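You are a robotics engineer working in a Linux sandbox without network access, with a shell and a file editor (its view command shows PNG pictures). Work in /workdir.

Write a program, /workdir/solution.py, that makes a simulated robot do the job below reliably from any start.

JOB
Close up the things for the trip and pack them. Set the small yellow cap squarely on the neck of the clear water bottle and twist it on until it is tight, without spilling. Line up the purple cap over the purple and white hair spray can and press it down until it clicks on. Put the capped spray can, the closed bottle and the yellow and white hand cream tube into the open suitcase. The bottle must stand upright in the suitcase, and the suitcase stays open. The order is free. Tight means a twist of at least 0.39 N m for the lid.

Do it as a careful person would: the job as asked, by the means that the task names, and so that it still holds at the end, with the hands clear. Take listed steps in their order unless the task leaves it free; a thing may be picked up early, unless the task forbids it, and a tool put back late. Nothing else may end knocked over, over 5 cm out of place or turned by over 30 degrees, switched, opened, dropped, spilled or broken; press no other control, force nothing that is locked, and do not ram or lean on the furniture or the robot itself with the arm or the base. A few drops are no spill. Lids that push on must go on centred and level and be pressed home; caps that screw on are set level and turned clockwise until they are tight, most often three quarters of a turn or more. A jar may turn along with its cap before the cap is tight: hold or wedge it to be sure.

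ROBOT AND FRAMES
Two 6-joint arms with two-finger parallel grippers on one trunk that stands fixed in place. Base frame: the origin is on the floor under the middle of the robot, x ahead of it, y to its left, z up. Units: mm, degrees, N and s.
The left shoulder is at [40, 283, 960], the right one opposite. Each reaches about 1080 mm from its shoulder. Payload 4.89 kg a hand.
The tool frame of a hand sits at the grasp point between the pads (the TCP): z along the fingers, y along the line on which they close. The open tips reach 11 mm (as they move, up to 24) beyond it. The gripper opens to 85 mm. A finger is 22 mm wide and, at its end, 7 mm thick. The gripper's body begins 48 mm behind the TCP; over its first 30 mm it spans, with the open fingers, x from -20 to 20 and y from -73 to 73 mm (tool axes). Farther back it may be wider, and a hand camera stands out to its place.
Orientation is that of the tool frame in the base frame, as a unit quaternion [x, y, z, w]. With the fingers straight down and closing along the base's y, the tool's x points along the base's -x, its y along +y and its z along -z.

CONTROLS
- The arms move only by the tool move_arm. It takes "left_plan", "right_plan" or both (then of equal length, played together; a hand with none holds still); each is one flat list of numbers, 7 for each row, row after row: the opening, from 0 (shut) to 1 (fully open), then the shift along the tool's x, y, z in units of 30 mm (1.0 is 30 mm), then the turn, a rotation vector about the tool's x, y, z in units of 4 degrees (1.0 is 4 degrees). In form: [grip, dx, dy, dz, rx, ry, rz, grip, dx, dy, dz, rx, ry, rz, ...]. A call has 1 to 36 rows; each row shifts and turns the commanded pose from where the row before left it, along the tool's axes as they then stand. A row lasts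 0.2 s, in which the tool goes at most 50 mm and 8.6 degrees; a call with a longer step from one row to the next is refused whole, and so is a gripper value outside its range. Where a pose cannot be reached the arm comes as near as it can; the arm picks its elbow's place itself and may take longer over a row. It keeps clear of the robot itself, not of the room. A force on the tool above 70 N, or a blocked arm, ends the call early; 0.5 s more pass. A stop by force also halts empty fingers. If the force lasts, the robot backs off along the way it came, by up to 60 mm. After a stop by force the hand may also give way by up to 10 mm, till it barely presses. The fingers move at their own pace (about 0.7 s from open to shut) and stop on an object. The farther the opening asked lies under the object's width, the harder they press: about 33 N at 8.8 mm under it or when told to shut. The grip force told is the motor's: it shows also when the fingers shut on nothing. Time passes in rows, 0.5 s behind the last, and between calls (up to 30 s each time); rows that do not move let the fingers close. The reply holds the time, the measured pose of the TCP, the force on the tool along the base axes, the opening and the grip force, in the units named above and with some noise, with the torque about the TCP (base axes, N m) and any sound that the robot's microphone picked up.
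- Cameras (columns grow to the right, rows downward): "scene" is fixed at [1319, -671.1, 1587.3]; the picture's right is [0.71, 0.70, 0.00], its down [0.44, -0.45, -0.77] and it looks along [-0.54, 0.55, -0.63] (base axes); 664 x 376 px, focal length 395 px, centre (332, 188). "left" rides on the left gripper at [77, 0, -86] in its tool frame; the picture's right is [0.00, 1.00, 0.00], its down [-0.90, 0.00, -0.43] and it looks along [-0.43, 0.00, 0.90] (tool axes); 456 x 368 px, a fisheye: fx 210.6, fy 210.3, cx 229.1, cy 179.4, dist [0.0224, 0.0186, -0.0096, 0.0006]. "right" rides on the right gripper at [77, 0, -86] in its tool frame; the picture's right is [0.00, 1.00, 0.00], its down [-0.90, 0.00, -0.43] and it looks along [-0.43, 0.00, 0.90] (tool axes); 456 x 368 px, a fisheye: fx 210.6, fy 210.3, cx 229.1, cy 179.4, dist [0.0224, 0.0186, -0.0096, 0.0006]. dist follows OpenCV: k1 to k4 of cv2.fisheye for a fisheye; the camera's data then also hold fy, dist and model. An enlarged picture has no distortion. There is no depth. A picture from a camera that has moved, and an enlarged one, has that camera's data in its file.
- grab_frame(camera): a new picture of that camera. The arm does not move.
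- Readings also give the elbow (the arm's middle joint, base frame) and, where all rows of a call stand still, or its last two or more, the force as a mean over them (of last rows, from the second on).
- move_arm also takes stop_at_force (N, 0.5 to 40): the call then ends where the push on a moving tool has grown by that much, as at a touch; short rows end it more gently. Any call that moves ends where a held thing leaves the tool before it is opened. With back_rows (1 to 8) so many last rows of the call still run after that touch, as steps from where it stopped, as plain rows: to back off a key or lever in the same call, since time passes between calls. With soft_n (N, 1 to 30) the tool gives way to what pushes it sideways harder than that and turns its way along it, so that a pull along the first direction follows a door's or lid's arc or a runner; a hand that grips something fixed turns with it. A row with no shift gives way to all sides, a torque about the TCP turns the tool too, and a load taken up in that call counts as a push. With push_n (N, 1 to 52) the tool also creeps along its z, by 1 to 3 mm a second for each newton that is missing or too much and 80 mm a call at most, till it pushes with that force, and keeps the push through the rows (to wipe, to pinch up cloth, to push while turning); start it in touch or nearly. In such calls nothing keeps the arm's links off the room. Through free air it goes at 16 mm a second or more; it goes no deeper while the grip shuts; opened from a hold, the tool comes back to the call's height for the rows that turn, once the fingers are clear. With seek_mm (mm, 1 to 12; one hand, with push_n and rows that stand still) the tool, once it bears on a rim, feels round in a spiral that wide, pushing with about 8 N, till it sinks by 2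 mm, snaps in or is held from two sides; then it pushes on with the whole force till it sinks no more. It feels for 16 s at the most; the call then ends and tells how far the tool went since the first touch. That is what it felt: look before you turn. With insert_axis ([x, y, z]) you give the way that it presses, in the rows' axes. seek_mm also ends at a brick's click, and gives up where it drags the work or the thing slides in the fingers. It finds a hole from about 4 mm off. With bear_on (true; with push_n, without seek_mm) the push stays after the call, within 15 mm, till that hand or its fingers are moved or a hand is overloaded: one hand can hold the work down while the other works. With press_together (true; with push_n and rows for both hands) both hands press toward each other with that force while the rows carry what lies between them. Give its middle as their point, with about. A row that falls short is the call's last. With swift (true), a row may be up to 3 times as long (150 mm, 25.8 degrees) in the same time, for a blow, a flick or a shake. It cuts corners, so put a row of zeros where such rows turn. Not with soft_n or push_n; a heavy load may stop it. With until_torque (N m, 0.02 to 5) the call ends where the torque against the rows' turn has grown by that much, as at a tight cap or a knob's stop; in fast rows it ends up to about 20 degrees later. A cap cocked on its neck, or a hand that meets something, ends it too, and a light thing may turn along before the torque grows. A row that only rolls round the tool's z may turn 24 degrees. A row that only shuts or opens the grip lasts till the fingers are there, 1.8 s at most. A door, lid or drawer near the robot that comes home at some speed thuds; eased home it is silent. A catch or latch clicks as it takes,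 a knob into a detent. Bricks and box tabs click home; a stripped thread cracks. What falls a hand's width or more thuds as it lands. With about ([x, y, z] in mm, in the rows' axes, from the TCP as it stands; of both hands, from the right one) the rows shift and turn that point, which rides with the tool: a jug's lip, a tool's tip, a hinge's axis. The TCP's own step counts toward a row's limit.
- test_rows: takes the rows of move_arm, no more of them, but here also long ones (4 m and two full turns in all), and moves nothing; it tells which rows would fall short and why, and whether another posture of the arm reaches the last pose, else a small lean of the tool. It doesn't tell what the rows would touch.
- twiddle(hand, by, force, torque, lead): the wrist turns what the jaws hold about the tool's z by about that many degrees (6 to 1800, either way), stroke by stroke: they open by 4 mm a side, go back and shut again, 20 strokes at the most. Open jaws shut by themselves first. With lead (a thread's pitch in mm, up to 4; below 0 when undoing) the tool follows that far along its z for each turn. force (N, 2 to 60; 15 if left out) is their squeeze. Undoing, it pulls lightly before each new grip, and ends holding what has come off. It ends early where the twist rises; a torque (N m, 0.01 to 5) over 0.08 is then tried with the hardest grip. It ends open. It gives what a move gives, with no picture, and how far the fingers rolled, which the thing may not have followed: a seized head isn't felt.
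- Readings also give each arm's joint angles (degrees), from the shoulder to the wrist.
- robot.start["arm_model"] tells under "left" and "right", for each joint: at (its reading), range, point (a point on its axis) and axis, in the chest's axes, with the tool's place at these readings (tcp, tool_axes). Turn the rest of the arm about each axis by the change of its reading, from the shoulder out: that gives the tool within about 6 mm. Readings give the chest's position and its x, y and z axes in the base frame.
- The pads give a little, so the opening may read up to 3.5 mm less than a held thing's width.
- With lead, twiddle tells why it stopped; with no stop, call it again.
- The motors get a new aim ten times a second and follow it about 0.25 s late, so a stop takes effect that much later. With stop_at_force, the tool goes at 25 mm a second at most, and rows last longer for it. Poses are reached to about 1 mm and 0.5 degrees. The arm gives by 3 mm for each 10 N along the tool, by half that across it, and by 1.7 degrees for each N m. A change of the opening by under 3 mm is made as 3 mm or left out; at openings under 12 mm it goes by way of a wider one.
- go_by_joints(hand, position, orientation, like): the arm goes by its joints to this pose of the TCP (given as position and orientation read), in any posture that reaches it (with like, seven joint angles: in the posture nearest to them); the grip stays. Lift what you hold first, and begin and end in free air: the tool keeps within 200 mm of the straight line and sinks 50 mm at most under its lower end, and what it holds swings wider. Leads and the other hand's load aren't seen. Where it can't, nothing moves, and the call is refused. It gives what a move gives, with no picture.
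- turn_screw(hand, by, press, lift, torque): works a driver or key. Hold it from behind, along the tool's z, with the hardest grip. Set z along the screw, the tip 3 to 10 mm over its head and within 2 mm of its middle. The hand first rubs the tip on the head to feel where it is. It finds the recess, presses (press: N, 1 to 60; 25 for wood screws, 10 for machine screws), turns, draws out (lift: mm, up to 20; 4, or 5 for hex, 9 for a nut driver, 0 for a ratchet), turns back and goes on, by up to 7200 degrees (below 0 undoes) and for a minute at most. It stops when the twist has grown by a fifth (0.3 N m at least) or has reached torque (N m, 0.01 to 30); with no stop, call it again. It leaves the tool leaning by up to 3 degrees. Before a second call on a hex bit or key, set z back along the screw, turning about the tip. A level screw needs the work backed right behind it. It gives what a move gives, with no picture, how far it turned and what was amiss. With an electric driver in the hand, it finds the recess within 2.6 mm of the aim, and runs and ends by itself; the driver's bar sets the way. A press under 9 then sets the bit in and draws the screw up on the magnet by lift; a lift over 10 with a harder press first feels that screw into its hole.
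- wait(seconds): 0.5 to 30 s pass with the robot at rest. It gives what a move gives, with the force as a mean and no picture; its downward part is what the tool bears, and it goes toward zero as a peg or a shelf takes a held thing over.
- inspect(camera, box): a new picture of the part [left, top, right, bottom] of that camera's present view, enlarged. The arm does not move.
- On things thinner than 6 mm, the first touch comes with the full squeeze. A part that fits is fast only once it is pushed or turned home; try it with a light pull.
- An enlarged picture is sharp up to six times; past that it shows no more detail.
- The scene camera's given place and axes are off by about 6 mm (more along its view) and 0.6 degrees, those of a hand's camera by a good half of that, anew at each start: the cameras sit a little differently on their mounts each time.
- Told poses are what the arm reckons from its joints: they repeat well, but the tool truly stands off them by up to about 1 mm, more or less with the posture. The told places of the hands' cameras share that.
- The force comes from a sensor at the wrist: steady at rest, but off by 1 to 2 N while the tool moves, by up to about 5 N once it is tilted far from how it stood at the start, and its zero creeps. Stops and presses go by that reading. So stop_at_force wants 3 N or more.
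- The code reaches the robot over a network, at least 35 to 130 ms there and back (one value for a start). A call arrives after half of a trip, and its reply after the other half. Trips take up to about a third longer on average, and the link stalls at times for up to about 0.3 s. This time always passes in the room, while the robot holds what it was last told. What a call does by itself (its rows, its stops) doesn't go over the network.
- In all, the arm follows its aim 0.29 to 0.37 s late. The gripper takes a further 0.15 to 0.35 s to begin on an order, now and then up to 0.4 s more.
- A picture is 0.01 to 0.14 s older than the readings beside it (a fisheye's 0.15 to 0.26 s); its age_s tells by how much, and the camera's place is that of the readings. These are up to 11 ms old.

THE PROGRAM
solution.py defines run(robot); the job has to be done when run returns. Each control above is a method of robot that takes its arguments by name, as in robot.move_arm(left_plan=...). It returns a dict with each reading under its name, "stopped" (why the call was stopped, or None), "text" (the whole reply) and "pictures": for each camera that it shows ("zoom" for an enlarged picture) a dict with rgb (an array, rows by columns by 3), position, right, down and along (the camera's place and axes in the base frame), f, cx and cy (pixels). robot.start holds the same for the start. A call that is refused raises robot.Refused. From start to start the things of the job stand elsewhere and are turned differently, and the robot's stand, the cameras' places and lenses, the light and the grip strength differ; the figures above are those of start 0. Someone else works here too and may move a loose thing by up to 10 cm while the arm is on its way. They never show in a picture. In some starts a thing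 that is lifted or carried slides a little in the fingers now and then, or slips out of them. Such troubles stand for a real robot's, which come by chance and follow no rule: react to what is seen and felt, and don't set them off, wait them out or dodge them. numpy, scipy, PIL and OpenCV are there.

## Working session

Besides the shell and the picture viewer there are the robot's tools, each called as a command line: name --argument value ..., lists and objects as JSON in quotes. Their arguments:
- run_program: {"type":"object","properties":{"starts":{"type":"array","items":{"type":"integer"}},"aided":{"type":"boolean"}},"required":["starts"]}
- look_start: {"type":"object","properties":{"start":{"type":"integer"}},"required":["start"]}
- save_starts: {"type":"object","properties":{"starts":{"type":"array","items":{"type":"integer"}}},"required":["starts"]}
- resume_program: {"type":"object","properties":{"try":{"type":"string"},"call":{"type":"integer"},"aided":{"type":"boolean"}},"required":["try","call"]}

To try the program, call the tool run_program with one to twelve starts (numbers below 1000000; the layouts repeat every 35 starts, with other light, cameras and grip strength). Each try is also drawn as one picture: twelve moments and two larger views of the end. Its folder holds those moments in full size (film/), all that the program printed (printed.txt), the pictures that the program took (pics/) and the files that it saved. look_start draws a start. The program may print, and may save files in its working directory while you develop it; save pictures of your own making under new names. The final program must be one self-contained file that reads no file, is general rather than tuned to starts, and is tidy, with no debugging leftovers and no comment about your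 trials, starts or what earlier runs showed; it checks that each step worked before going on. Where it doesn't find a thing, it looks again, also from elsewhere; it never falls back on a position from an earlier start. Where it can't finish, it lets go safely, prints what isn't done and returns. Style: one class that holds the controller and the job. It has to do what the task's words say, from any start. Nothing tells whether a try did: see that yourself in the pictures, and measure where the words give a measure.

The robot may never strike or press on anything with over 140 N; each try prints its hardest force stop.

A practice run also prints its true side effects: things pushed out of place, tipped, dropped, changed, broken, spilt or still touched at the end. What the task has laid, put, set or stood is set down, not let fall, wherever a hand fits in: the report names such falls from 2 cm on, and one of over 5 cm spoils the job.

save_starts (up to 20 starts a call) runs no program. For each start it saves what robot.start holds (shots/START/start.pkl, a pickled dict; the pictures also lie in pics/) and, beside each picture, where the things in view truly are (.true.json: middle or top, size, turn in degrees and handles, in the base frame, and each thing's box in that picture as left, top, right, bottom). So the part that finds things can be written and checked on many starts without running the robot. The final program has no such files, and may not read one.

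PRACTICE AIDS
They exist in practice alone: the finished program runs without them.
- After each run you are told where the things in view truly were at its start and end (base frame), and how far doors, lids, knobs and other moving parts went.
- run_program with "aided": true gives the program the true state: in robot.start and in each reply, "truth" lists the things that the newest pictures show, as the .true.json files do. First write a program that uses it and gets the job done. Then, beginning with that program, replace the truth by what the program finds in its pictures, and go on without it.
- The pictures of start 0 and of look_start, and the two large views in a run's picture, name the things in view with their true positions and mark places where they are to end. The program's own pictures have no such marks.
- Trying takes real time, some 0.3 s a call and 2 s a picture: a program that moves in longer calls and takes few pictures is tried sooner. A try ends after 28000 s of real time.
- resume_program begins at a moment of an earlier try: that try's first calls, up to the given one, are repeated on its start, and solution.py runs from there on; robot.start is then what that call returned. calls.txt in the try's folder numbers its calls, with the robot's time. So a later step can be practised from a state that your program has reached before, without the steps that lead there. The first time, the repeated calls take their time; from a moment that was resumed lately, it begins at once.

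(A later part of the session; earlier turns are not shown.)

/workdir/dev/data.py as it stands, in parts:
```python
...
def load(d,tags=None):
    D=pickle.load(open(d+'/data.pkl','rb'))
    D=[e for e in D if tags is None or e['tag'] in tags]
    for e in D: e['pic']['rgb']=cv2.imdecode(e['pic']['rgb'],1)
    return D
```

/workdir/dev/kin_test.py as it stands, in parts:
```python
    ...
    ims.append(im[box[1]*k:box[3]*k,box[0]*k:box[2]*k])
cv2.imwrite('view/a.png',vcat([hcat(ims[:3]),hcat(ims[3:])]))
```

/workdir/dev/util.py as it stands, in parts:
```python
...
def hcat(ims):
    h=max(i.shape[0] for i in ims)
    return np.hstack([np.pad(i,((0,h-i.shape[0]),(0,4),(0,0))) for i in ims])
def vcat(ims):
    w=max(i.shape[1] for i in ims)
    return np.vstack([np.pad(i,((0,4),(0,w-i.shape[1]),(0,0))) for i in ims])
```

```bash
cd /workdir && cat src/d_skills.py
```

```text
    # ------------------------------------------------------------------ choosing grasps

    def upright(self, thing):
        return thing.axis[2] > 0.9

    def grasps(self, thing):
        if self.upright(thing):
            ways = GRASPS[("closed " if thing.name in self.closed else "") + thing.name]
        else:
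            ways = LYING_GRASPS[thing.name]
        return [Record(name=thing.name, height=height, depth=depth, width=width, tilt=tilt,
                       opening=min(OPEN, max(width + 30, 56)))
                for height, depth, width, tilts in ways for tilt in tilts]

    def as_load(self, grasp):
        """The held thing as balls in the tool frame."""
        lean = np.radians(grasp.tilt)
        axis = np.array([-np.sin(lean), 0, -np.cos(lean)])
        balls = [(*((0, 0, grasp.depth) + (height - grasp.height) * axis), 1.1 * radius)
                 for low, high, radius in SHAPES[grasp.name]
                 for height in np.arange(low + min(radius, high - low) / 2, high, 0.8 * radius)]
        return Record(name=grasp.name, grasp=grasp, balls=np.array(balls))

    def grasp_poses(self, hand, grasp, feet, headings, axis=UP):
        """Poses that hold a thing with its foot at these places, one for each foot and heading."""
        feet, headings = np.atleast_2d(feet), np.atleast_1d(headings).astype(float)
        pinch = np.repeat(feet + grasp.height * axis, len(headings), axis=0)
        headings = self.unwound(hand, pinch, np.tile(headings, len(feet)))
        pitch = np.degrees(np.arctan2(level(headings) @ axis, axis[2]))
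        poses = np.column_stack([pinch, headings, wrap(grasp.tilt - pitch)])
        return backed_off(poses, grasp.depth)

    def pick_headings(self, thing):
        if not self.upright(thing):
            return bearing(thing.axis) + np.array([0.0, 180.0])
        if thing.name == "tube":
            return thing.yaw + np.array([0.0, 180.0, -14.0, 14.0, 166.0, 194.0])
        return np.arange(-180.0, 180.0, 12.0)

    def ranked(self, hand, poses, gaps, least, liking=0.0):
        """The poses with enough room, the roomiest and least twisted first."""
        merit = np.minimum(gaps, 35) - 0.04 * np.abs(poses[:, 3] - self.facing(hand, poses)) + liking
        order = np.argsort(-merit)
        return poses[order[gaps[order] >= least]]

    def pick_poses(self, hand, thing, grasp, least=MARGIN, other=None):
        poses = self.grasp_poses(hand, grasp, thing.foot, self.pick_headings(thing), thing.axis)
        gaps = [self.clearance(hand, backed_off(poses, back), grasp.opening, None, thing.name, other)
                for back in (0, BACK_OFF / 2, BACK_OFF)]
        gaps.append(self.clearance(hand, shifted(poses, 30 * UP), grasp.width, None, thing.name, other))
        askew = np.abs(wrap(2 * (poses[:, 3] - thing.yaw))) / 6 if thing.name == "tube" else 0.0
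        gaps = np.where(np.abs(poses[:, 4]) <= 75, np.min(gaps, 0), -1)
        return self.ranked(hand, poses, gaps, least, -askew)

    def place_poses(self, hand, grasp, spots, least=MARGIN, rise=30.0):
        poses = self.grasp_poses(hand, grasp, spots, np.arange(-180.0, 180.0, 12.0))
        for height in (0, rise):
            poses = poses[self.posture(hand, shifted(poses, height * UP), grasp.width)[1] >= least]
        if not len(poses):
            return poses
        load, let_go = self.as_load(grasp), Record(name=grasp.name, balls=np.zeros((0, 4)))
        gaps = np.full(len(poses), np.inf)
        for height, back, held in ((0, 0, load), (0, BACK_OFF, let_go), (0, BACK_OFF / 2, let_go),
                                   (rise / 2, 0, load), (rise, 0, load)):
            gaps = np.minimum(gaps, self.clearance(hand, shifted(backed_off(poses, back), height * UP),
                                                   grasp.opening, held))
            poses, gaps = poses[gaps >= least], gaps[gaps >= least]
            if not len(poses):
                return poses
        berth = self.case.centre[1] + BERTHS.get(grasp.name, 0)
        return self.ranked(hand, poses, gaps, least, -0.1 * np.abs(poses[:, 1] - berth))

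    def foot_at(self, grasp, pose):
        """Where the foot of a thing held upright in this way is."""
        return backed_off(pose, -grasp.depth)[:3] - grasp.height * UP

    def case_spots(self, thing):
        half = CASE.inner - max(radius for _, _, radius in SHAPES[thing.name]) - 26
        spots = grid(np.linspace(-half[0], half[0], 9), np.linspace(-half[1], half[1], 11), [CASE.floor])
        return self.case.centre + spots @ self.case_axes()

    def table_spots(self, thing):
        """Bare places on the table with room for the thing, the nearest first."""
        radius = max(radius for _, _, radius in SHAPES[thing.name])
        gaps = np.min([self.gap_to_room(self.bare_table + height * UP, thing.name) for height in (10, 90)], 0)
        outside = (np.abs(self.to_case(self.bare_table)[:, :2]) > CASE.outer).any(1)
        spots = self.bare_table[outside & (gaps > radius + 35)]
        return spots[np.argsort(np.linalg.norm(spots - thing.foot, axis=1))]

    def supposing(self, thing, foot, yaw, test):
        """What test answers with the thing standing there."""
        self.things[thing.name] = Record(name=thing.name, foot=foot, axis=UP, yaw=yaw)
        try:
            return test(self.things[thing.name])
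        finally:
            self.things[thing.name] = thing

    def joined(self, hand, grasp, picks, places):
        """A plan from one of the best pick poses to one of the best place poses, or None."""
        for pick, place in zip(list(picks[:1]) * 2 + list(picks[1:3]), places[::max(1, len(places) // 12)]):
            way = self.route(hand, shifted(pick, 30 * UP), shifted(place, 30 * UP), grasp.width, self.as_load(grasp))
            if way is not None:
                return Record(hand=hand, grasp=grasp, pick=pick, place=place, way=way)
        return None

    def plan_packing(self, thing):
        """One hand's way to take the thing into the suitcase, or None."""
        for least in (24, 16, MARGIN):
            for grasp in self.grasps(thing):
                for hand in ("right", "left"):
                    key = (thing.name, hand, grasp.height, grasp.tilt, least)
                    if key in self.berths and not len(self.berths[key]):
                        continue
                    picks = self.pick_poses(hand, thing, grasp, least)
                    if len(picks) and key not in self.berths:
                        self.berths[key] = self.place_poses(hand, grasp, self.case_spots(thing), least, CASE.rim + 30)
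                    plan = len(picks) and self.joined(hand, grasp, picks, self.berths[key])
                    if plan:
                        return plan
        return None

    def plan_shift(self, thing, wanted):
        """A way to stand the thing on a place of the table that wanted accepts, or None."""
        sliding = thing.name == "bottle" and thing.name not in self.closed and self.upright(thing)
        spots = self.table_spots(thing)
        verdicts = {}
        for least in (20, MARGIN):
            ways = [(hand, grasp, self.pick_poses(hand, thing, grasp, least))
                    for grasp in self.grasps(thing) for hand in SIDE]
            ways = [way for way in ways if len(way[2])][:5]
            for index, spot in enumerate(spots):
                for hand, grasp, picks in ways:
                    if verdicts.get((index, 0)) is False and thing.name != "tube":
                        break
                    for place in self.place_poses(hand, grasp, spot, least)[:4]:
                        key = (index, round(place[3]) % 180 if thing.name == "tube" else 0)
                        if key not in verdicts:
                            verdicts[key] = bool(self.supposing(thing, spot, place[3], wanted))
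                        if not verdicts[key]:
                            continue
                        plan = (self.slid if sliding else self.joined)(hand, grasp, picks, [place])
                        if plan:
                            return plan
        return None

    def slid(self, hand, grasp, picks, places):
        """Like joined, but straight and just over the table, so that the open bottle cannot fall."""
        for pick in picks[:6]:
            poses = shifted(self.between(pick, places[0]), 4 * UP)
            gaps = self.clearance(hand, poses, grasp.width, self.as_load(grasp))
            if gaps.min() >= min(MARGIN, gaps[0] - 1):
                return Record(hand=hand, grasp=grasp, pick=pick, place=places[0], sliding=True)
        return None

    # ------------------------------------------------------------------ taking and setting down

    def close_in(self, hand, thing, grasp, pose):
        """Bring the open jaws round the thing, looking at it once more on the way."""
        self.set_jaws(hand, grasp.opening)
        yaw, near = thing.yaw, backed_off(pose)
        high = shifted(near, max(TABLE + self.length(thing) + 130 - near[2], 60) * UP)
        if self.clearance(hand, self.between(high, near), grasp.opening).min() >= MARGIN:
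            self.travel(hand, high)
            self.sight(hand, thing)
        self.travel(hand, near)
        self.sight(hand, thing)
        heading = pose[3] + wrap(2 * (thing.yaw - yaw)) / 2
        pose = self.grasp_poses(hand, grasp, thing.foot, heading, thing.axis)[0]
        if self.clearance(hand, self.between(backed_off(pose), pose), grasp.opening, None, thing.name).min() < 3:
            raise RuntimeError(f"no room to take the {thing.name}")
        self.move(hand, [backed_off(pose, BACK_OFF - 10), pose], pace=16)

    def clasp(self, hand, grasp):
        width = self.set_jaws(hand, 0)
        if not max(grasp.width - 9, 1.5) < width < grasp.width + 9:
            raise RuntimeError(f"the jaws missed the {grasp.name}")
        self.load[hand] = self.as_load(grasp)
        self.load[hand].origin = self.pose[hand]

    def holds(self, hand):
        return self.reading[hand + "_gripper_width"] > max(self.load[hand].grasp.width - 14, 1.0)

    def check_hold(self, hand):
        if not self.holds(hand):
            raise RuntimeError(f"the {self.load[hand].grasp.name} slipped out")

    def let_go(self, hand):
        """Open the jaws and draw them off the thing."""
        grasp, self.load[hand] = self.load[hand].grasp, None
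        self.set_jaws(hand, grasp.opening)
        self.move(hand, backed_off(self.pose[hand]), pace=18)

    def carry_out(self, plan):
        hand, grasp, thing = plan.hand, plan.grasp, self.things[plan.grasp.name]
        self.close_in(hand, thing, grasp, plan.pick)
        self.clasp(hand, grasp)
        rise = 4 if hasattr(plan, "sliding") else 30
        self.move(hand, shifted(self.pose[hand], rise * UP), pace=8)
        self.check_hold(hand)
        if hasattr(plan, "sliding"):
            self.move(hand, shifted(plan.place, rise * UP), pace=10)
        else:
            self.travel(hand, shifted(plan.place, rise * UP), plan.way)
        self.check_hold(hand)
        if not self.lower(hand, rise + 15).stopped:
            raise RuntimeError(f"found nothing to stand the {thing.name} on")
        thing.foot, thing.axis, thing.yaw = self.foot_at(grasp, plan.place), UP, plan.place[3]
        self.let_go(hand)
        self.sight(hand, thing)
        self.rest(hand)

    # ------------------------------------------------------------------ putting caps on

    def half_turn(self, hand, pose, width, load, target, other):
        """A pose half a turn from this one with a free sweep between them, or None."""
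        for turn in sorted((180, -180), key=lambda turn: abs(pose[3] + turn - self.facing(hand, pose))):
            poses = self.between(pose, pose + (0, 0, 0, turn, 0))
            if (abs(poses[-1, 3] - self.facing(hand, pose)) < 170
                    and self.clearance(hand, poses, width, load, target, other).min() >= MARGIN + 4):
                return poses[-1]
        return None

    def plan_fetch(self, hand, cover, other=None):
        """How to take a cap from straight above: the grasp, its pose and two opposite looks; or None."""
        if not self.upright(cover):
            return None
        grasp = self.grasps(cover)[0]
        for pose in self.pick_poses(hand, cover, grasp, MARGIN + 2, other)[:10]:
            for rise in (BACK_OFF, 130, 180, 240):
                hover = shifted(pose, rise * UP)
                opposite = self.half_turn(hand, hover, grasp.opening, None, None, other)
                way_down = self.between(hover, pose)
                if (opposite is not None and
                        self.clearance(hand, way_down, grasp.opening, None, cover.name, other).min() >= MARGIN):
                    return Record(hand=hand, grasp=grasp, pose=pose, hover=hover, opposite=opposite)
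        return None

    def fetch(self, cover, plan):
        """Take a cap centred in the jaws; tells how far its lower edge lies under the TCP."""
        hand, grasp = plan.hand, plan.grasp
        self.set_jaws(hand, grasp.opening)
        self.travel(hand, plan.opposite)
        self.pinpoint(hand, cover, plan.hover)
        pose = self.grasp_poses(hand, grasp, cover.foot, plan.pose[3])[0]
        self.move(hand, [[*pose[:2], *plan.hover[2:]], shifted(pose, 45 * UP)])
        place = cover.foot
        if self.sight(hand, cover) > 4:
            raise RuntimeError(f"the {cover.name} has been moved")
        cover.foot = place
        self.settle(hand, pose)
        self.clasp(hand, grasp)
        overhang = self.measured(hand)[0][2] - TABLE
        self.move(hand, shifted(self.pose[hand], 45 * UP), pace=12)
        self.check_hold(hand)
        return overhang

    def plan_approach(self, hand, body, cover, seat, top, other=None, sweep=0.0):
        """How to come down on the body with the cap in hand, after a look past the cap; or None.

        seat and top are the heights of the cap's edge when home and of the body's highest part;
        sweep is the turn about the tool that must be free once the cap is down.
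        """
        grasp = self.grasps(Record(name=cover, axis=UP))[0]
        load = self.as_load(grasp)
        turns = [sweep / 2] if sweep else [0, 30, -30, 60, -60, 90, -90, 130, -130]
        for pose in self.grasp_poses(hand, grasp, body.foot + seat * UP, self.facing(hand, body.foot) + np.array(turns)):
            look = shifted(pose, (top - seat + 45) * UP + 28 * level(pose[3]))
            poses = np.r_[self.between(pose, pose - (0, 0, 0, sweep, 0)), self.between(pose, look)]
            if self.clearance(hand, poses, grasp.opening, load, body.name, other).min() >= MARGIN + 2:
                return Record(hand=hand, look=look, sweep=sweep)
        return None

    def line_up(self, body, plan, height):
        """Bring the held cap exactly over the body, with the TCP at this height."""
        self.travel(plan.hand, plan.look)
        self.check_hold(plan.hand)
        self.sight_top(plan.hand, body)
        self.move(plan.hand, [*body.foot[:2], height + 15, *plan.look[3:]], pace=15)
        self.settle(plan.hand, np.array([*body.foot[:2], height, *plan.look[3:]]))
        self.check_hold(plan.hand)

    def plan_screwing(self, bottle):
        """A hold for the left hand that leaves the right one room to turn the lid, or None."""
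        if not self.upright(bottle):
            return None
        for sweep in (320, 200):
            if not self.plan_approach("right", bottle, "lid", LID_ON_THREAD, NECK_TOP, None, sweep):
                continue
            for grasp in self.grasps(bottle):
                for pose in self.pick_poses("left", bottle, grasp, MARGIN + 4)[:4]:
                    approach = self.plan_approach("right", bottle, "lid", LID_ON_THREAD, NECK_TOP,
                                                  (pose, grasp.width), sweep)
                    if approach:
                        return Record(grasp=grasp, hold=pose, approach=approach)
        return None

    def twist(self):
        """The twist with which the right hand turns clockwise."""
        return self.reading["right_ft_torque"][2]

    def regrip(self, heading):
        """Let go of the lid, turn back to this heading and take it anew."""
        pose = self.pose["right"].copy()
        pose[3:] = heading, 0.0
        self.set_jaws("right", 46)
        self.settle("right", pose)
        if self.set_jaws("right", 0) < 26:
            raise RuntimeError("lost the lid on the bottle")

    def screw_down(self, sweep):
        """Turn the lid clockwise until it is tight; tells how far it turned and the twist reached."""
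        zero, turned, first, stopped = self.twist(), 0.0, self.pose["right"][3], None
        while not stopped:
            if turned > 1000:
                raise RuntimeError("the lid turns without getting tight")
            if turned:
                self.regrip(first)
            rows = [[0, 0, 0, 0, 0, 8]] * int(min(sweep - 32, 288) // 8)
            stopped = self.send("right", rows, push_n=10, until_torque=0.25).stopped
            turned += first - self.pose["right"][3]
        if "torque" not in stopped:
            raise RuntimeError(f"the right arm stopped: {stopped}")
        twists = [0.0]
        while max(twists) < TIGHT + 0.1 and len(twists) < 9:
            self.send("right", [[0, 0, 0, 0, 0, 2.5], [0] * 6, [0] * 6])
            twists.append(self.twist() - zero)
        if max(twists) < TIGHT:
            raise RuntimeError("the lid does not get tight")
        return turned, max(twists)

    def seat_lid(self, overhang):
        """Lower the lid on the neck, and feel for the thread if it lands on the rim."""
        def above_thread():
            return self.pose["right"][2] - overhang - TABLE - LID_ON_THREAD

        self.lower("right", 20, force=5)
        print("lid rests at", above_thread())
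        for _ in range(2):
            if above_thread() > 2.5:
                self.send("right", [[0] * 6] * 2, push_n=10, seek_mm=5)
        if abs(above_thread()) > 2.5:
            raise RuntimeError("the lid does not sit on the neck")

    def close_bottle(self, plan, fetch):
        bottle, lid = self.things["bottle"], self.things["lid"]
        overhang = self.fetch(lid, fetch)
        self.travel("right", shifted(plan.approach.look, 40 * UP))
        self.close_in("left", bottle, plan.grasp, plan.hold)
        self.clasp("left", plan.grasp)
        self.load["left"] = Record(name=None, grasp=plan.grasp, balls=np.zeros((0, 4)), origin=None)
        self.line_up(bottle, plan.approach, TABLE + NECK_TOP + overhang + 6)
        self.seat_lid(overhang)
        self.load["right"].origin = None
        turned, twist = self.screw_down(plan.approach.sweep)
        print(f"lid tight after {turned:.0f} degrees, twist {twist:.2f} N m", self.pose["right"][2] - overhang - TABLE)
        self.closed.add("bottle")
        del self.things["lid"]
        self.let_go("right")
        self.rest("right")
        self.let_go("left")
        self.rest("left")

    def plan_capping(self, hand, can):
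        return self.upright(can) and self.plan_approach(hand, can, "cap", CAP_SEATED, BUTTON_TOP)

    def press_home(self, hand):
        """Press on the cap with the finger tips, ever harder, until it snaps on; tells whether it did."""
        self.set_jaws(hand, 14)
        top = TABLE + CAP_SEATED + self.length(self.things["cap"]) + tip_reach(14)
        self.move(hand, [*self.pose[hand][:2], top + 10, self.pose[hand][3], 0], pace=16)
        heard = self.lower(hand, 16).text
        for force in (20, 32, 48):
            if "snap" not in heard:
                heard += self.send(hand, [[0] * 6] * 6, push_n=force).text
        self.move(hand, shifted(self.pose[hand], 60 * UP), pace=18)
        return "snap" in heard

    def cap_can(self, approach, fetch):
        can, cap, hand = self.things["can"], self.things["cap"], fetch.hand
        overhang = self.fetch(cap, fetch)
        self.line_up(can, approach, TABLE + BUTTON_TOP + overhang + 5)
        heard = self.lower(hand, BUTTON_TOP - CAP_SEATED + 12, force=5, pace=3).text
        edge = self.pose[hand][2] - overhang - TABLE
        print("cap rests at", edge)
        if edge > CAP_SEATED + 7:
            raise RuntimeError("the cap does not go over the can")
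        self.let_go(hand)
        if "snap" not in heard and not self.press_home(hand):
            raise RuntimeError("the cap did not click")
        self.closed.add("can")
        del self.things["cap"]
        self.rest(hand)

    # ------------------------------------------------------------------ the job

    def packed(self, name):
        thing = self.things[name]
        return self.in_case(thing) and (name != "bottle" or self.upright(thing))

    def open_steps(self):
        """What can be done next: its wording, how it is done, and the planner for each thing it needs."""
        steps = []
        if "can" not in self.closed:
            steps += [Record(wording="press the cap on the can", action=self.cap_can,
                             needs={"can": partial(self.plan_capping, hand), "cap": partial(self.plan_fetch, hand)})
                      for hand in SIDE]
        if "bottle" not in self.closed:
            steps.append(Record(wording="screw the lid on the bottle", action=self.close_bottle,
                                needs={"bottle": self.plan_screwing, "lid": partial(self.plan_fetch, "right")}))
        return [Record(wording=f"pack the {name}", action=self.carry_out, needs={name: self.plan_packing})
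                for name in ("bottle", "can", "tube")
                if (name == "tube" or name in self.closed) and not self.packed(name)] + steps

    def choose(self, steps):
        """The first step that can be begun, else a move that makes one possible: (wording, action)."""
        self.berths = {}
        for step in steps:
            plans = {name: planner(self.things[name]) for name, planner in step.needs.items()}
            step.unmet = [name for name, plan in plans.items() if not plan]
            if not step.unmet:
                return step.wording, partial(step.action, *plans.values())
        steps = sorted(steps, key=lambda step: len(step.unmet))
        for step in steps:
            for name in step.unmet:
                kept = [other for other in step.needs if other not in step.unmet]
                plan = self.plan_shift(self.things[name], lambda _: all(
                    step.needs[needed](self.things[needed]) for needed in [name] + kept))
                if plan:
                    return f"move the {name} to a better place", partial(self.carry_out, plan)
        for step in steps:
            stuck = self.things[step.unmet[0]]
            for thing in self.neighbours(stuck):
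                plan = self.plan_shift(thing, lambda there: np.linalg.norm(there.foot - stuck.foot) > 200)
                if plan:
                    return f"move the {thing.name} out of the way", partial(self.carry_out, plan)
        raise RuntimeError("found no way to go on")

    def neighbours(self, thing):
        """The other things of the job that stand close to this one, the nearest first."""
        apart = {name: np.linalg.norm(other.foot - thing.foot) for name, other in self.things.items()
                 if name in GRASPS and name != thing.name}
        return [self.things[name] for name in sorted(apart, key=apart.get) if apart[name] < 190]

    def recover(self):
        """Put back what the hands still hold, and bring them to rest."""
        for hand in ("right", "left"):
            for action in (self.put_back, self.draw_off, self.rest):
                try:
                    action(hand)
                except (RuntimeError, self.robot.Refused) as trouble:
                    print(f"trouble in clearing the {hand} hand: {trouble}")

    def put_back(self, hand):
        load = self.load[hand]
        if load and load.origin is not None and self.holds(hand):
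            try:
                self.move(hand, shifted(self.pose[hand], 25 * UP), pace=8)
                self.travel(hand, shifted(load.origin, 25 * UP))
            finally:
                if self.holds(hand):
                    self.lower(hand, self.pose[hand][2] - TABLE)

    def draw_off(self, hand):
        if self.load[hand]:
            self.let_go(hand)
        elif self.clearance(hand, self.pose[hand], OPEN)[0] < MARGIN:
            self.set_jaws(hand, max(self.opening[hand], 60))
            self.move(hand, backed_off(self.pose[hand], 50), pace=18)

    def run(self):
        self.survey()
        self.failures = Counter()
        for _ in range(30):
            steps = sorted(self.open_steps(), key=lambda step: self.failures[step.wording])
            if not steps or sum(self.failures.values()) > 10:
                break
            wording = "plan the next step"
            try:
                wording, action = self.choose(steps)
                print("next:", wording)
                action()
            except (RuntimeError, self.robot.Refused) as trouble:
                print(f"could not {wording}: {trouble}")
                self.failures[wording] += 1
                self.recover()
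            self.review()
        for step in self.open_steps():
            print("not done:", step.wording)


def run(robot):
    Packer(robot).run()
```

```bash
cd /workdir && for f in dev/log.py dev/aided.py dev/data.py dev/vis.py dev/t_things.py dev/t_case2.py dev/util.py dev/fake.py dev/sum.sh; do echo "=== $f"; cat $f; done; ls runs | tail -40; ls dev
```

```text
=== dev/log.py


# ======================= development logging
import pickle, time, builtins, copy
LOG=open('log.txt','w')
def print(*a):
    builtins.print(*a);builtins.print(*a,file=LOG,flush=True)
def log(*a):
    builtins.print(*a,file=LOG,flush=True)
class Spy:
    def __init__(s,robot):
        s.robot=robot;s.start=robot.start;s.Refused=robot.Refused;s.truth={};s.n=0;s.last=robot.start;s.note(robot.start)
    def note(s,r):
        s.fresh=set()
        for t in r.get('truth',[]) or []:
            k={'water bottle':'bottle','hair spray can':'can','hand cream tube':'tube'}.get(t['name'],t['name'])
            if k=='lid' and max(t['size'])>40:k='cap'
            if k=='weekend case' and 'top' not in t:continue
            old=s.truth.get(k)
            if old and 'centre' in t and 'centre' in old and (np.abs(np.subtract(old['centre'],t['centre'])).max()>2 or abs(old.get('tilt',0)-t.get('tilt',0))>2):
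                log('      TRUTH',k,t['centre'],'yaw',t.get('yaw'),'tilt',t.get('tilt'))
            s.truth[k]=t;s.fresh.add(k)
    def __getattr__(s,name):
        f=getattr(s.robot,name)
        def call(**k):
            r=f(**k);s.n+=1
            if 'time' in r:s.last=r
            if name=='move_arm':
                h='left' if 'left_plan' in k else 'right'
                ex=[l[:150] for l in r['text'].split('\n') if not l.startswith(('time','left_','right_','chest','right joints','left joints','head pan'))]
                ex=['touch' if 'as much as was asked' in l else l.replace('; the commanded pose is now the measured one','') for l in ex]
                o={a:b for a,b in k.items() if 'plan' not in a}
                log(f"    #{s.n} {r['time']} {h[0]} n={len(k[h+'_plan'])//7} {o or ''} p={r[h+'_position']} F={r[h+'_contact_force']} Tz={r[h+'_ft_torque'][2]} w={r[h+'_gripper_width']} g={r[h+'_grip_force']} q7={r[h+'_joint angles'][6]} {ex or ''}")
            else: log(f"    #{s.n} {name} {k}")
            s.note(r)
            return r
        return call
=== dev/aided.py
DATA=[]
class Aided(Packer):
    tag='';subject=None;round=0
    def snap(s,h,points=None):
        p=dict(super().snap(h,points));q=dict(p);q['rgb']=cv2.imencode('.png',p['rgb'])[1]
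        DATA.append(dict(tag=s.tag,round=s.round,name=s.subject,hand=h,pic=q,truth=copy.deepcopy(s.robot.truth),fresh=set(s.robot.fresh),tool=(s.reading[h+'_position'],s.reading[h+'_orientation']),
            width=s.reading[h+'_gripper_width'],closed=set(s.closed),load=s.load[h] and s.load[h].name,n=s.robot.n))
        return p
    def true_thing(s,n):
        t=s.robot.truth[n]
        if t['tilt']>10: print('TILTED',t);raise SystemExit
        return Record(name=n,foot=np.array([*t['centre'][:2],t['foot_top_z'][0]]),axis=UP,yaw=t['yaw'])
    def review(s):
        s.tag='review';s.round+=1;s.subject=None
        for h in SIDE:s.look_round(h)
        for n in list(s.things):
            if n in('bottle','can','tube','lid','cap') and n in s.robot.truth:s.things[n]=s.true_thing(n)
    def survey(s):
        s.tag='survey'
        for h in SIDE:
            s.move(h,[s.rest_pose(h)]);s.look_round(h)
        for h in SIDE:
            s.move(h,[s.lookout(h)]);s.look_round(h);s.move(h,[s.rest_pose(h)])
        s.robot.grab_frame(camera='scene')
        if ONLY_SURVEY: raise SystemExit
        T=s.robot.truth
        c=np.array(T['weekend case']['top'][:2]);s.case=Record(centre=np.array([*c,780.]),yaw=T['weekend case']['yaw'])
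        s.things={n:s.true_thing(n) for n in('bottle','can','tube','lid','cap') if n in T}
        o={(1038,-189):(1050,-200),(1035,-261):(1050,-250),(1024,-178):(1000,-200),(995,-280):(1050,-250)}.get(tuple(int(v) for v in c),c)+np.zeros(2)
        th=lambda n,xy,axis=UP,z=780:Record(name=n,foot=np.array([*xy[:2],z],float),axis=np.array(axis,float),yaw=0)
        s.things.setdefault('lid',th('lid',o+(-360,-30)));s.things.setdefault('cap',th('cap',o+(-340,230)))
        s.things['wash bag']=th('wash bag',o+(-300,-392),(0,1,0),828);s.things['iron']=th('iron',o+(-125,330),(1,0,0),825)
        g=grid(np.arange(o[0]-390,o[0]-100,35),np.arange(o[1]-200,o[1]+700,35),[780.]);s.bare_table=g[(g[:,0]<o[0]-230)|(g[:,1]<o[1]+420)]
    def sight(s,h,t,tag='sight',spare=22,low=0):
        s.tag=tag;s.subject=t.name;s.snap(h,s.surroundings(t,spare,low))
        if t.name not in s.robot.fresh: s.robot.grab_frame(camera=h)
        if t.name not in s.robot.fresh:
            print('not fresh',t.name);return 0
        n=s.true_thing(t.name);d=np.linalg.norm(n.foot-t.foot);t.foot=n.foot;t.yaw=n.yaw
        if d>20: raise RuntimeError(f'{t.name} moved {d}')
        return d
    def sight_top(s,h,t):
        s.sight(h,t,'top',8,{'bottle':195,'can':135}[t.name])
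    def pinpoint(s,h,t,p):
        s.sight(h,t,'pin1');s.move(h,p);s.sight(h,t,'pin2')
    def check_hold(s,h):
        s.tag='hold';s.subject=s.load[h].name;pos,rot=s.measured(h)
        s.snap(h,pos+rot.apply(grid((-35,35),(-35,35),(0,50))) if s.subject in('lid','cap') else None);super().check_hold(h)
    def run(s):
        super().run()
        s.tag='final';s.round+=1
        for h in SIDE:
            s.travel(h,s.lookout(h));s.snap(h);s.snap(h,s.case.centre+grid((-170,170),(-250,250),(0,200)));s.rest(h)
def run(robot):
    try: Aided(Spy(robot)).run()
    except SystemExit: pass
    finally: pickle.dump(DATA,open('data.pkl','wb'))
ONLY_SURVEY=True
=== dev/data.py
import pickle,cv2,numpy as np,glob
from scipy.spatial.transform import Rotation
def load(d,tags=None):
    D=pickle.load(open(d+'/data.pkl','rb'))
    D=[e for e in D if tags is None or e['tag'] in tags]
    for e in D: e['pic']['rgb']=cv2.imdecode(e['pic']['rgb'],1)
    return D
=== dev/vis.py
import sys,time;sys.path.insert(0,'dev');from data import *;from util import hcat,vcat
src=''.join(open(f'src/{n}.py').read() for n in ['a_head','b_motion','c_vision','d_skills'])
exec(compile(src,'sol','exec'))
class Stub:
    class Refused(Exception):pass
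    start=pickle.load(open('shots/0/start.pkl','rb'))
def packer(): return Packer(Stub())
NOM={(1038,-189):(1050,-200),(1035,-261):(1050,-250),(1024,-178):(1000,-200),(995,-280):(1050,-250)}
def layout(n):
    import json
    T={}
    for c in ['scene','left','right']:
        for t in json.load(open(f'shots/{n%35}/pics/000_{c}.true.json'))['things']: T.setdefault(t['name'],t)
    c=T['weekend case']['top'][:2];o=np.array(NOM.get(tuple(int(v) for v in c),c),float)
    L={'case':(*c,T['weekend case']['yaw']),'lid':(*(o+(-360,-30)),0),'cap':(*(o+(-340,230)),0),'iron':(*(o+(80,365)),0),'wash bag':(*(o+(-300,-280)),90),'mister':(*(o+(-80,-400)),100)}
    for k,n in(('bottle','water bottle'),('can','hair spray can'),('tube','hand cream tube')):L[k]=(*T[n]['centre'][:2],T[n]['yaw'])
    return {k:np.array(v,float) for k,v in L.items()}
def num(d): return int(d.split('start')[1])
=== dev/t_things.py
from vis import *
which=sys.argv[1];names=sys.argv[2:] or ['bottle','can','tube','cap','lid','iron','wash bag','mister']
E={n:[] for n in names}
for d in sorted(glob.glob('runs/01[56]_start*')):
    P=packer();D=load(d,('survey',));L=layout(num(d));t=time.time();o=[]
    V=[P.as_view(e['pic']) for e in D if (('model' in e['pic']) in {'f':[True],'z':[False],'a':[True,False]}[which]) and e['pic']['rgb'].mean()<200]
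    for n in names:
        yaws={'tube':[0,60,120],'iron':np.arange(0,360,45),'wash bag':[0,45,90,135],'mister':[0,90,180,270]}.get(n,[0]);sp=30 if n in('iron','wash bag') else 14
        G=grid(np.arange(520.,1250,sp),np.arange(-750.,650,sp),yaws)
        seeds=P.peaks(partial(P.match,V,n,None,9,14),G,8)
        R=[P.climb(partial(P.match,V,n,None,4,50),s[None],(sp*.6,sp*.6,20 if len(yaws)>1 else 0),7) for s in seeds]
        tol=60 if n in FIXTURES else 25
        good=[(s,p) for p,s in R if np.linalg.norm((p-L[n])[:2])<tol];bad=[(s,p) for p,s in R if np.linalg.norm((p-L[n])[:2])>=tol]
        g=max(good,key=lambda a:a[0]) if good else (0,L[n]*0);b=max(bad,key=lambda a:a[0]) if bad else (0,L[n]*0)
        e=g[1]-L[n];e[2]=wrap(2*e[2])/2;who=min(L,key=lambda k:np.linalg.norm((L[k]-b[1])[:2]));who=who[:3] if np.linalg.norm((L[who]-b[1])[:2])<50 else '?'
        E[n].append('%.2f/%.2f%s(%d,%d%s)'%(g[0],b[0],who,e[0],e[1],',%d'%e[2] if len(yaws)>1 else ''))
    print(num(d),'%.0fs'%(time.time()-t),end=' ',flush=True)
print()
for n in names:print(n,' '.join(E[n]))
=== dev/t_case2.py
from vis import *
for d in sorted(glob.glob('runs/015_start*')):
    P=packer();D=load(d,('survey',));L=layout(num(d));o=[]
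    for k in (0,3,6,9):
        V=[P.as_view(D[k]['pic'])]
        p,s=P.climb(partial(P.match_case,V,5),L['case'][None],(6,6,1.5),8);e=p-L['case'];o.append('%5.1f %5.1f %4.1f s%.1f dp%.1f'%(*e,s,np.linalg.norm(np.subtract(D[k]['pic']['position'],D[k+2]['pic']['position']))))
    print(num(d),' | '.join(o))
=== dev/util.py
import pickle,numpy as np,cv2,sys
def project(pic,P):
    d=np.asarray(P,float)-pic['position']
    x,y,z=d@pic['right'],d@pic['down'],d@pic['along']
    if pic.get('model')=='fisheye':
        r=np.hypot(x,y)+1e-9;th=np.arctan2(r,z);k=pic['dist']
        td=th*(1+k[0]*th**2+k[1]*th**4+k[2]*th**6+k[3]*th**8)
        return np.stack([pic['cx']+pic['f']*td*x/r,pic['cy']+pic['fy']*td*y/r],-1)
    return np.stack([pic['cx']+pic['f']*x/z,pic['cy']+pic['f']*y/z],-1)
def ortho(pic,xy,z0,z1,hw,sc,grid=10):
    d=np.array(xy)-pic['position'][:2];d/=np.linalg.norm(d);l=np.array([d[1],-d[0]])
    u,z=np.meshgrid(np.arange(-hw,hw,1/sc),np.arange(z1,z0,-1/sc))
    P=np.stack([xy[0]+u*l[0],xy[1]+u*l[1],z+780],-1)
    uv=project(pic,P).astype(np.float32)
    im=cv2.remap(pic['rgb'][...,::-1].copy(),uv[...,0],uv[...,1],cv2.INTER_CUBIC)
    ov=im.copy()
    for zz in range(int(np.ceil(z0/grid))*grid,z1,grid):
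        y=int((z1-zz)*sc);cv2.line(ov,(0,y),(im.shape[1],y),(0,255,0),1);cv2.putText(im,str(zz),(0,y),0,0.4,(0,255,0));cv2.putText(ov,str(zz),(0,y),0,0.4,(0,255,0))
    for uu in range(-hw//grid*grid,hw,grid):
        x=int((uu+hw)*sc);cv2.line(ov,(x,0),(x,im.shape[0]),(0,255,0) if uu else (0,0,255),1)
    return cv2.addWeighted(im,.7,ov,.3,0)
def hcat(ims):
    h=max(i.shape[0] for i in ims)
    return np.hstack([np.pad(i,((0,h-i.shape[0]),(0,4),(0,0))) for i in ims])
def vcat(ims):
    w=max(i.shape[1] for i in ims)
    return np.vstack([np.pad(i,((0,4),(0,w-i.shape[1]),(0,0))) for i in ims])
=== dev/fake.py
# offline planner test with a kinematic fake robot
import sys,json,pickle,time,numpy as np
src=''.join(open(f'src/{n}.py').read() for n in ['a_head','b_motion','c_vision','d_skills'])
exec(compile(src,'sol','exec'))
def layout(s):
    T={}
    for c in ['scene','left','right']:
        for t in json.load(open(f'shots/{s}/pics/000_{c}.true.json'))['things']: T.setdefault(t['name'],t)
    c=np.array(T['weekend case']['top'][:2]);o=np.round(c/50)*50
    if s%35==4:o=np.array([1050,-250])
    if s%35==7:o=np.array([1050,-200])
    if s%35==18:o=np.array([1000,-200])
    th=lambda n,xy,yaw=0,axis=UP,z=780:Record(name=n,foot=np.array([*xy[:2],z],float),axis=np.array(axis,float),yaw=yaw)
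    things={'bottle':th('bottle',T['water bottle']['centre']),'can':th('can',T['hair spray can']['centre']),'tube':th('tube',T['hand cream tube']['centre'],T['hand cream tube']['yaw']),
      'lid':th('lid',o+(-360,-30)),'cap':th('cap',o+(-340,230)),'wash bag':th('wash bag',o+(-300,-392),0,(0,1,0),828),'iron':th('iron',o+(-125,330),0,(1,0,0),825)}
    return things,Record(centre=np.array([*c,780.]),yaw=T['weekend case']['yaw']),o
class Fake:
    class Refused(Exception):pass
    def __init__(s,n):
        s.start=pickle.load(open(f'shots/{n}/start.pkl','rb'));s.r={k:v for k,v in s.start.items() if k!='pictures'};s.t=0
    def move_arm(s,**k):
        h='left' if 'left_plan' in k else 'right';rows=np.reshape(k[h+'_plan'],(-1,7))
        p=np.array(s.r[h+'_position']);R=Rotation.from_quat(s.r[h+'_orientation'])
        for r in rows:
            assert np.linalg.norm(r[1:4])*30<=50 and (np.linalg.norm(r[4:])*4<=8.6 or (np.linalg.norm(r[4:6])<1e-9 and abs(r[6])*4<=24)),r
            p=p+R.apply(r[1:4]*30);R=R*Rotation.from_rotvec(r[4:]*4,degrees=True)
        s.t+=len(rows)*.2+.5
        s.r=dict(s.r);s.r[h+'_position']=p;s.r[h+'_orientation']=R.as_quat();s.r['stopped']=None;s.r['text']=''
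        return s.r
class Off(Packer):
    def survey(s):
        s.things,s.case,o=layout(s.n);g=grid(np.arange(o[0]-390,o[0]-100,35),np.arange(o[1]-200,o[1]+700,35),[780.]);s.bare_table=g[(g[:,0]<o[0]-230)|(g[:,1]<o[1]+420)]
        for h in SIDE:s.rest(h)
    def review(s):pass
    def sight(s,h,t):return 0
    def pinpoint(s,h,t,p):s.move(h,p)
    def sight_top(s,h,t):pass
    def clasp(s,h,g):s.opening[h]=0;s.load[h]=s.as_load(g);s.load[h].origin=s.pose[h]
    def check_hold(s,h):pass
    def holds(s,h):return True
    def lower(s,h,d,force=4,pace=2):
        s.move(h,shifted(s.pose[h],-UP*(12.5 if d==20 else d-15 if d in(45,19) else 40 if d>40 else 0)));return Record(stopped='x',text='')
    def screw_down(s,w):s.log.append(f'SCREW{w}');return 0,0
    def press_home(s,h):s.log.append('CAP'+h[0]);return True
    def carry_out(s,p):
        s.log.append(f"{p.grasp.name}:{p.hand[0]}{p.grasp.height:.0f}/{p.grasp.tilt} h{p.pick[3]:.0f}>{p.place[3]:.0f}@{p.place[0]:.0f},{p.place[1]:.0f}");super().carry_out(p)
if __name__=='__main__':
    import builtins
    for n in map(int,sys.argv[1:]):
        r=Fake(n);p=Off(r);p.n=n;p.log=[];t=time.time()
        def print(*a):
            if a[0].startswith(('could','not done')):p.log.append('!!'+' '.join(map(str,a)))
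        p.run();builtins.print(n,f'cpu{time.time()-t:.0f} sim{r.t:.0f}',' | '.join(p.log),flush=True)
=== dev/sum.sh
# usage: sum.sh RUN  -> short summary of each start of a run
cd /workdir
for d in runs/$1_start*; do echo "=== $d"; grep -v "^    #\|^      TRUTH" $d/printed.txt | cut -c1-170; grep -h "heard\|stopped in" $d/printed.txt | grep -v "torque grew" | sed 's/p=\[.*q7=[-0-9.]*//' | cut -c1-170; done
008_start4
008_start8
008_start9
009_start0
010_start0
011_start0
011_start1
011_start2
011_start3
011_start5
011_start6
012_start0
012_start1
012_start2
012_start3
012_start5
012_start6
013_start3
014_start10
014_start11
014_start12
014_start13
014_start3
014_start7
014_start8
014_start9
015_start14
015_start15
015_start16
015_start17
015_start18
015_start19
015_start20
015_start21
015_start22
015_start23
015_start24
015_start25
016_start39
016_start4
aided.py
base.py
build.sh
col.py
data.py
e1.py
e2.py
e3.py
e4.py
e5.py
e6.py
expo.py
fake.py
fakeall.sh
kin_test.py
log.py
mont.py
sum.sh
t_case.py
t_case2.py
t_things.py
truth.py
util.py
vis.py
```

```bash
cd /workdir && cat > dev/show.py <<'EOF'
from vis import *
d=sys.argv[1];tags=sys.argv[2].split(',');cols=int(sys.argv[3]);sc=float(sys.argv[4])
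D=load(d,tags)
if len(sys.argv)>5: D=D[eval('slice(%s)'%sys.argv[5])]
ims=[]
for e in D:
    im=cv2.resize(e['pic']['rgb'][::-1,::-1,::-1].copy(),None,fx=sc,fy=sc,interpolation=cv2.INTER_AREA)
    cv2.putText(im,f"{e['tag']} {e['name']} {e['hand'][0]}",(2,12),0,0.45,(0,0,255));ims.append(im)
cv2.imwrite('view/a.png',vcat([hcat(ims[i:i+cols]) for i in range(0,len(ims),cols)]))
EOF
python3 dev/show.py runs/015_start14 survey 3 1
```

```text
(no output)
```

View /workdir/view/a.png

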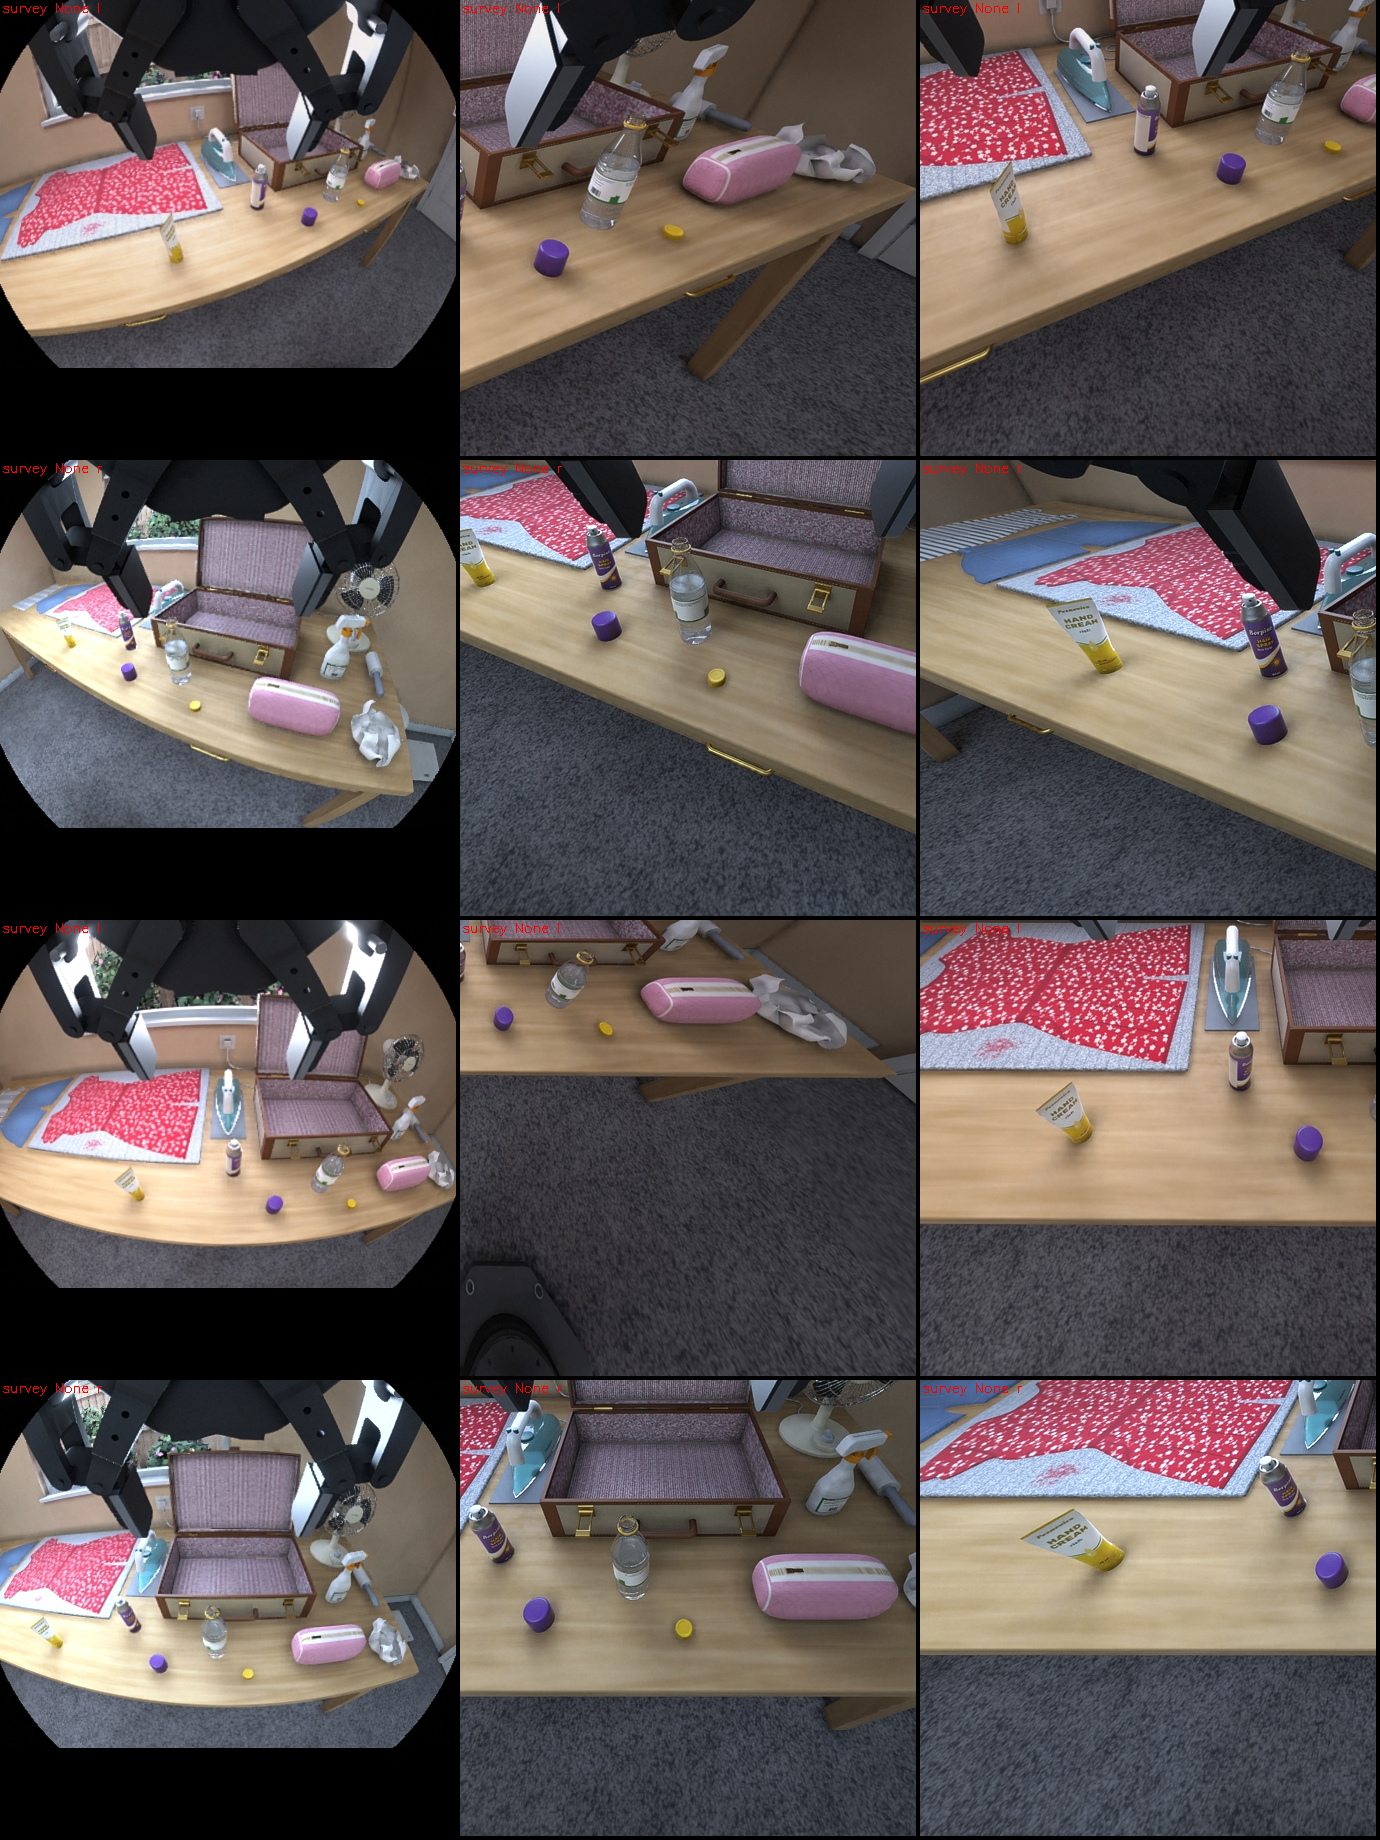

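```bash
cd /workdir && python3 dev/show.py runs/015_start14 sight,top,pin1,pin2,hold 6 0.6
```

```text
(no output)
```

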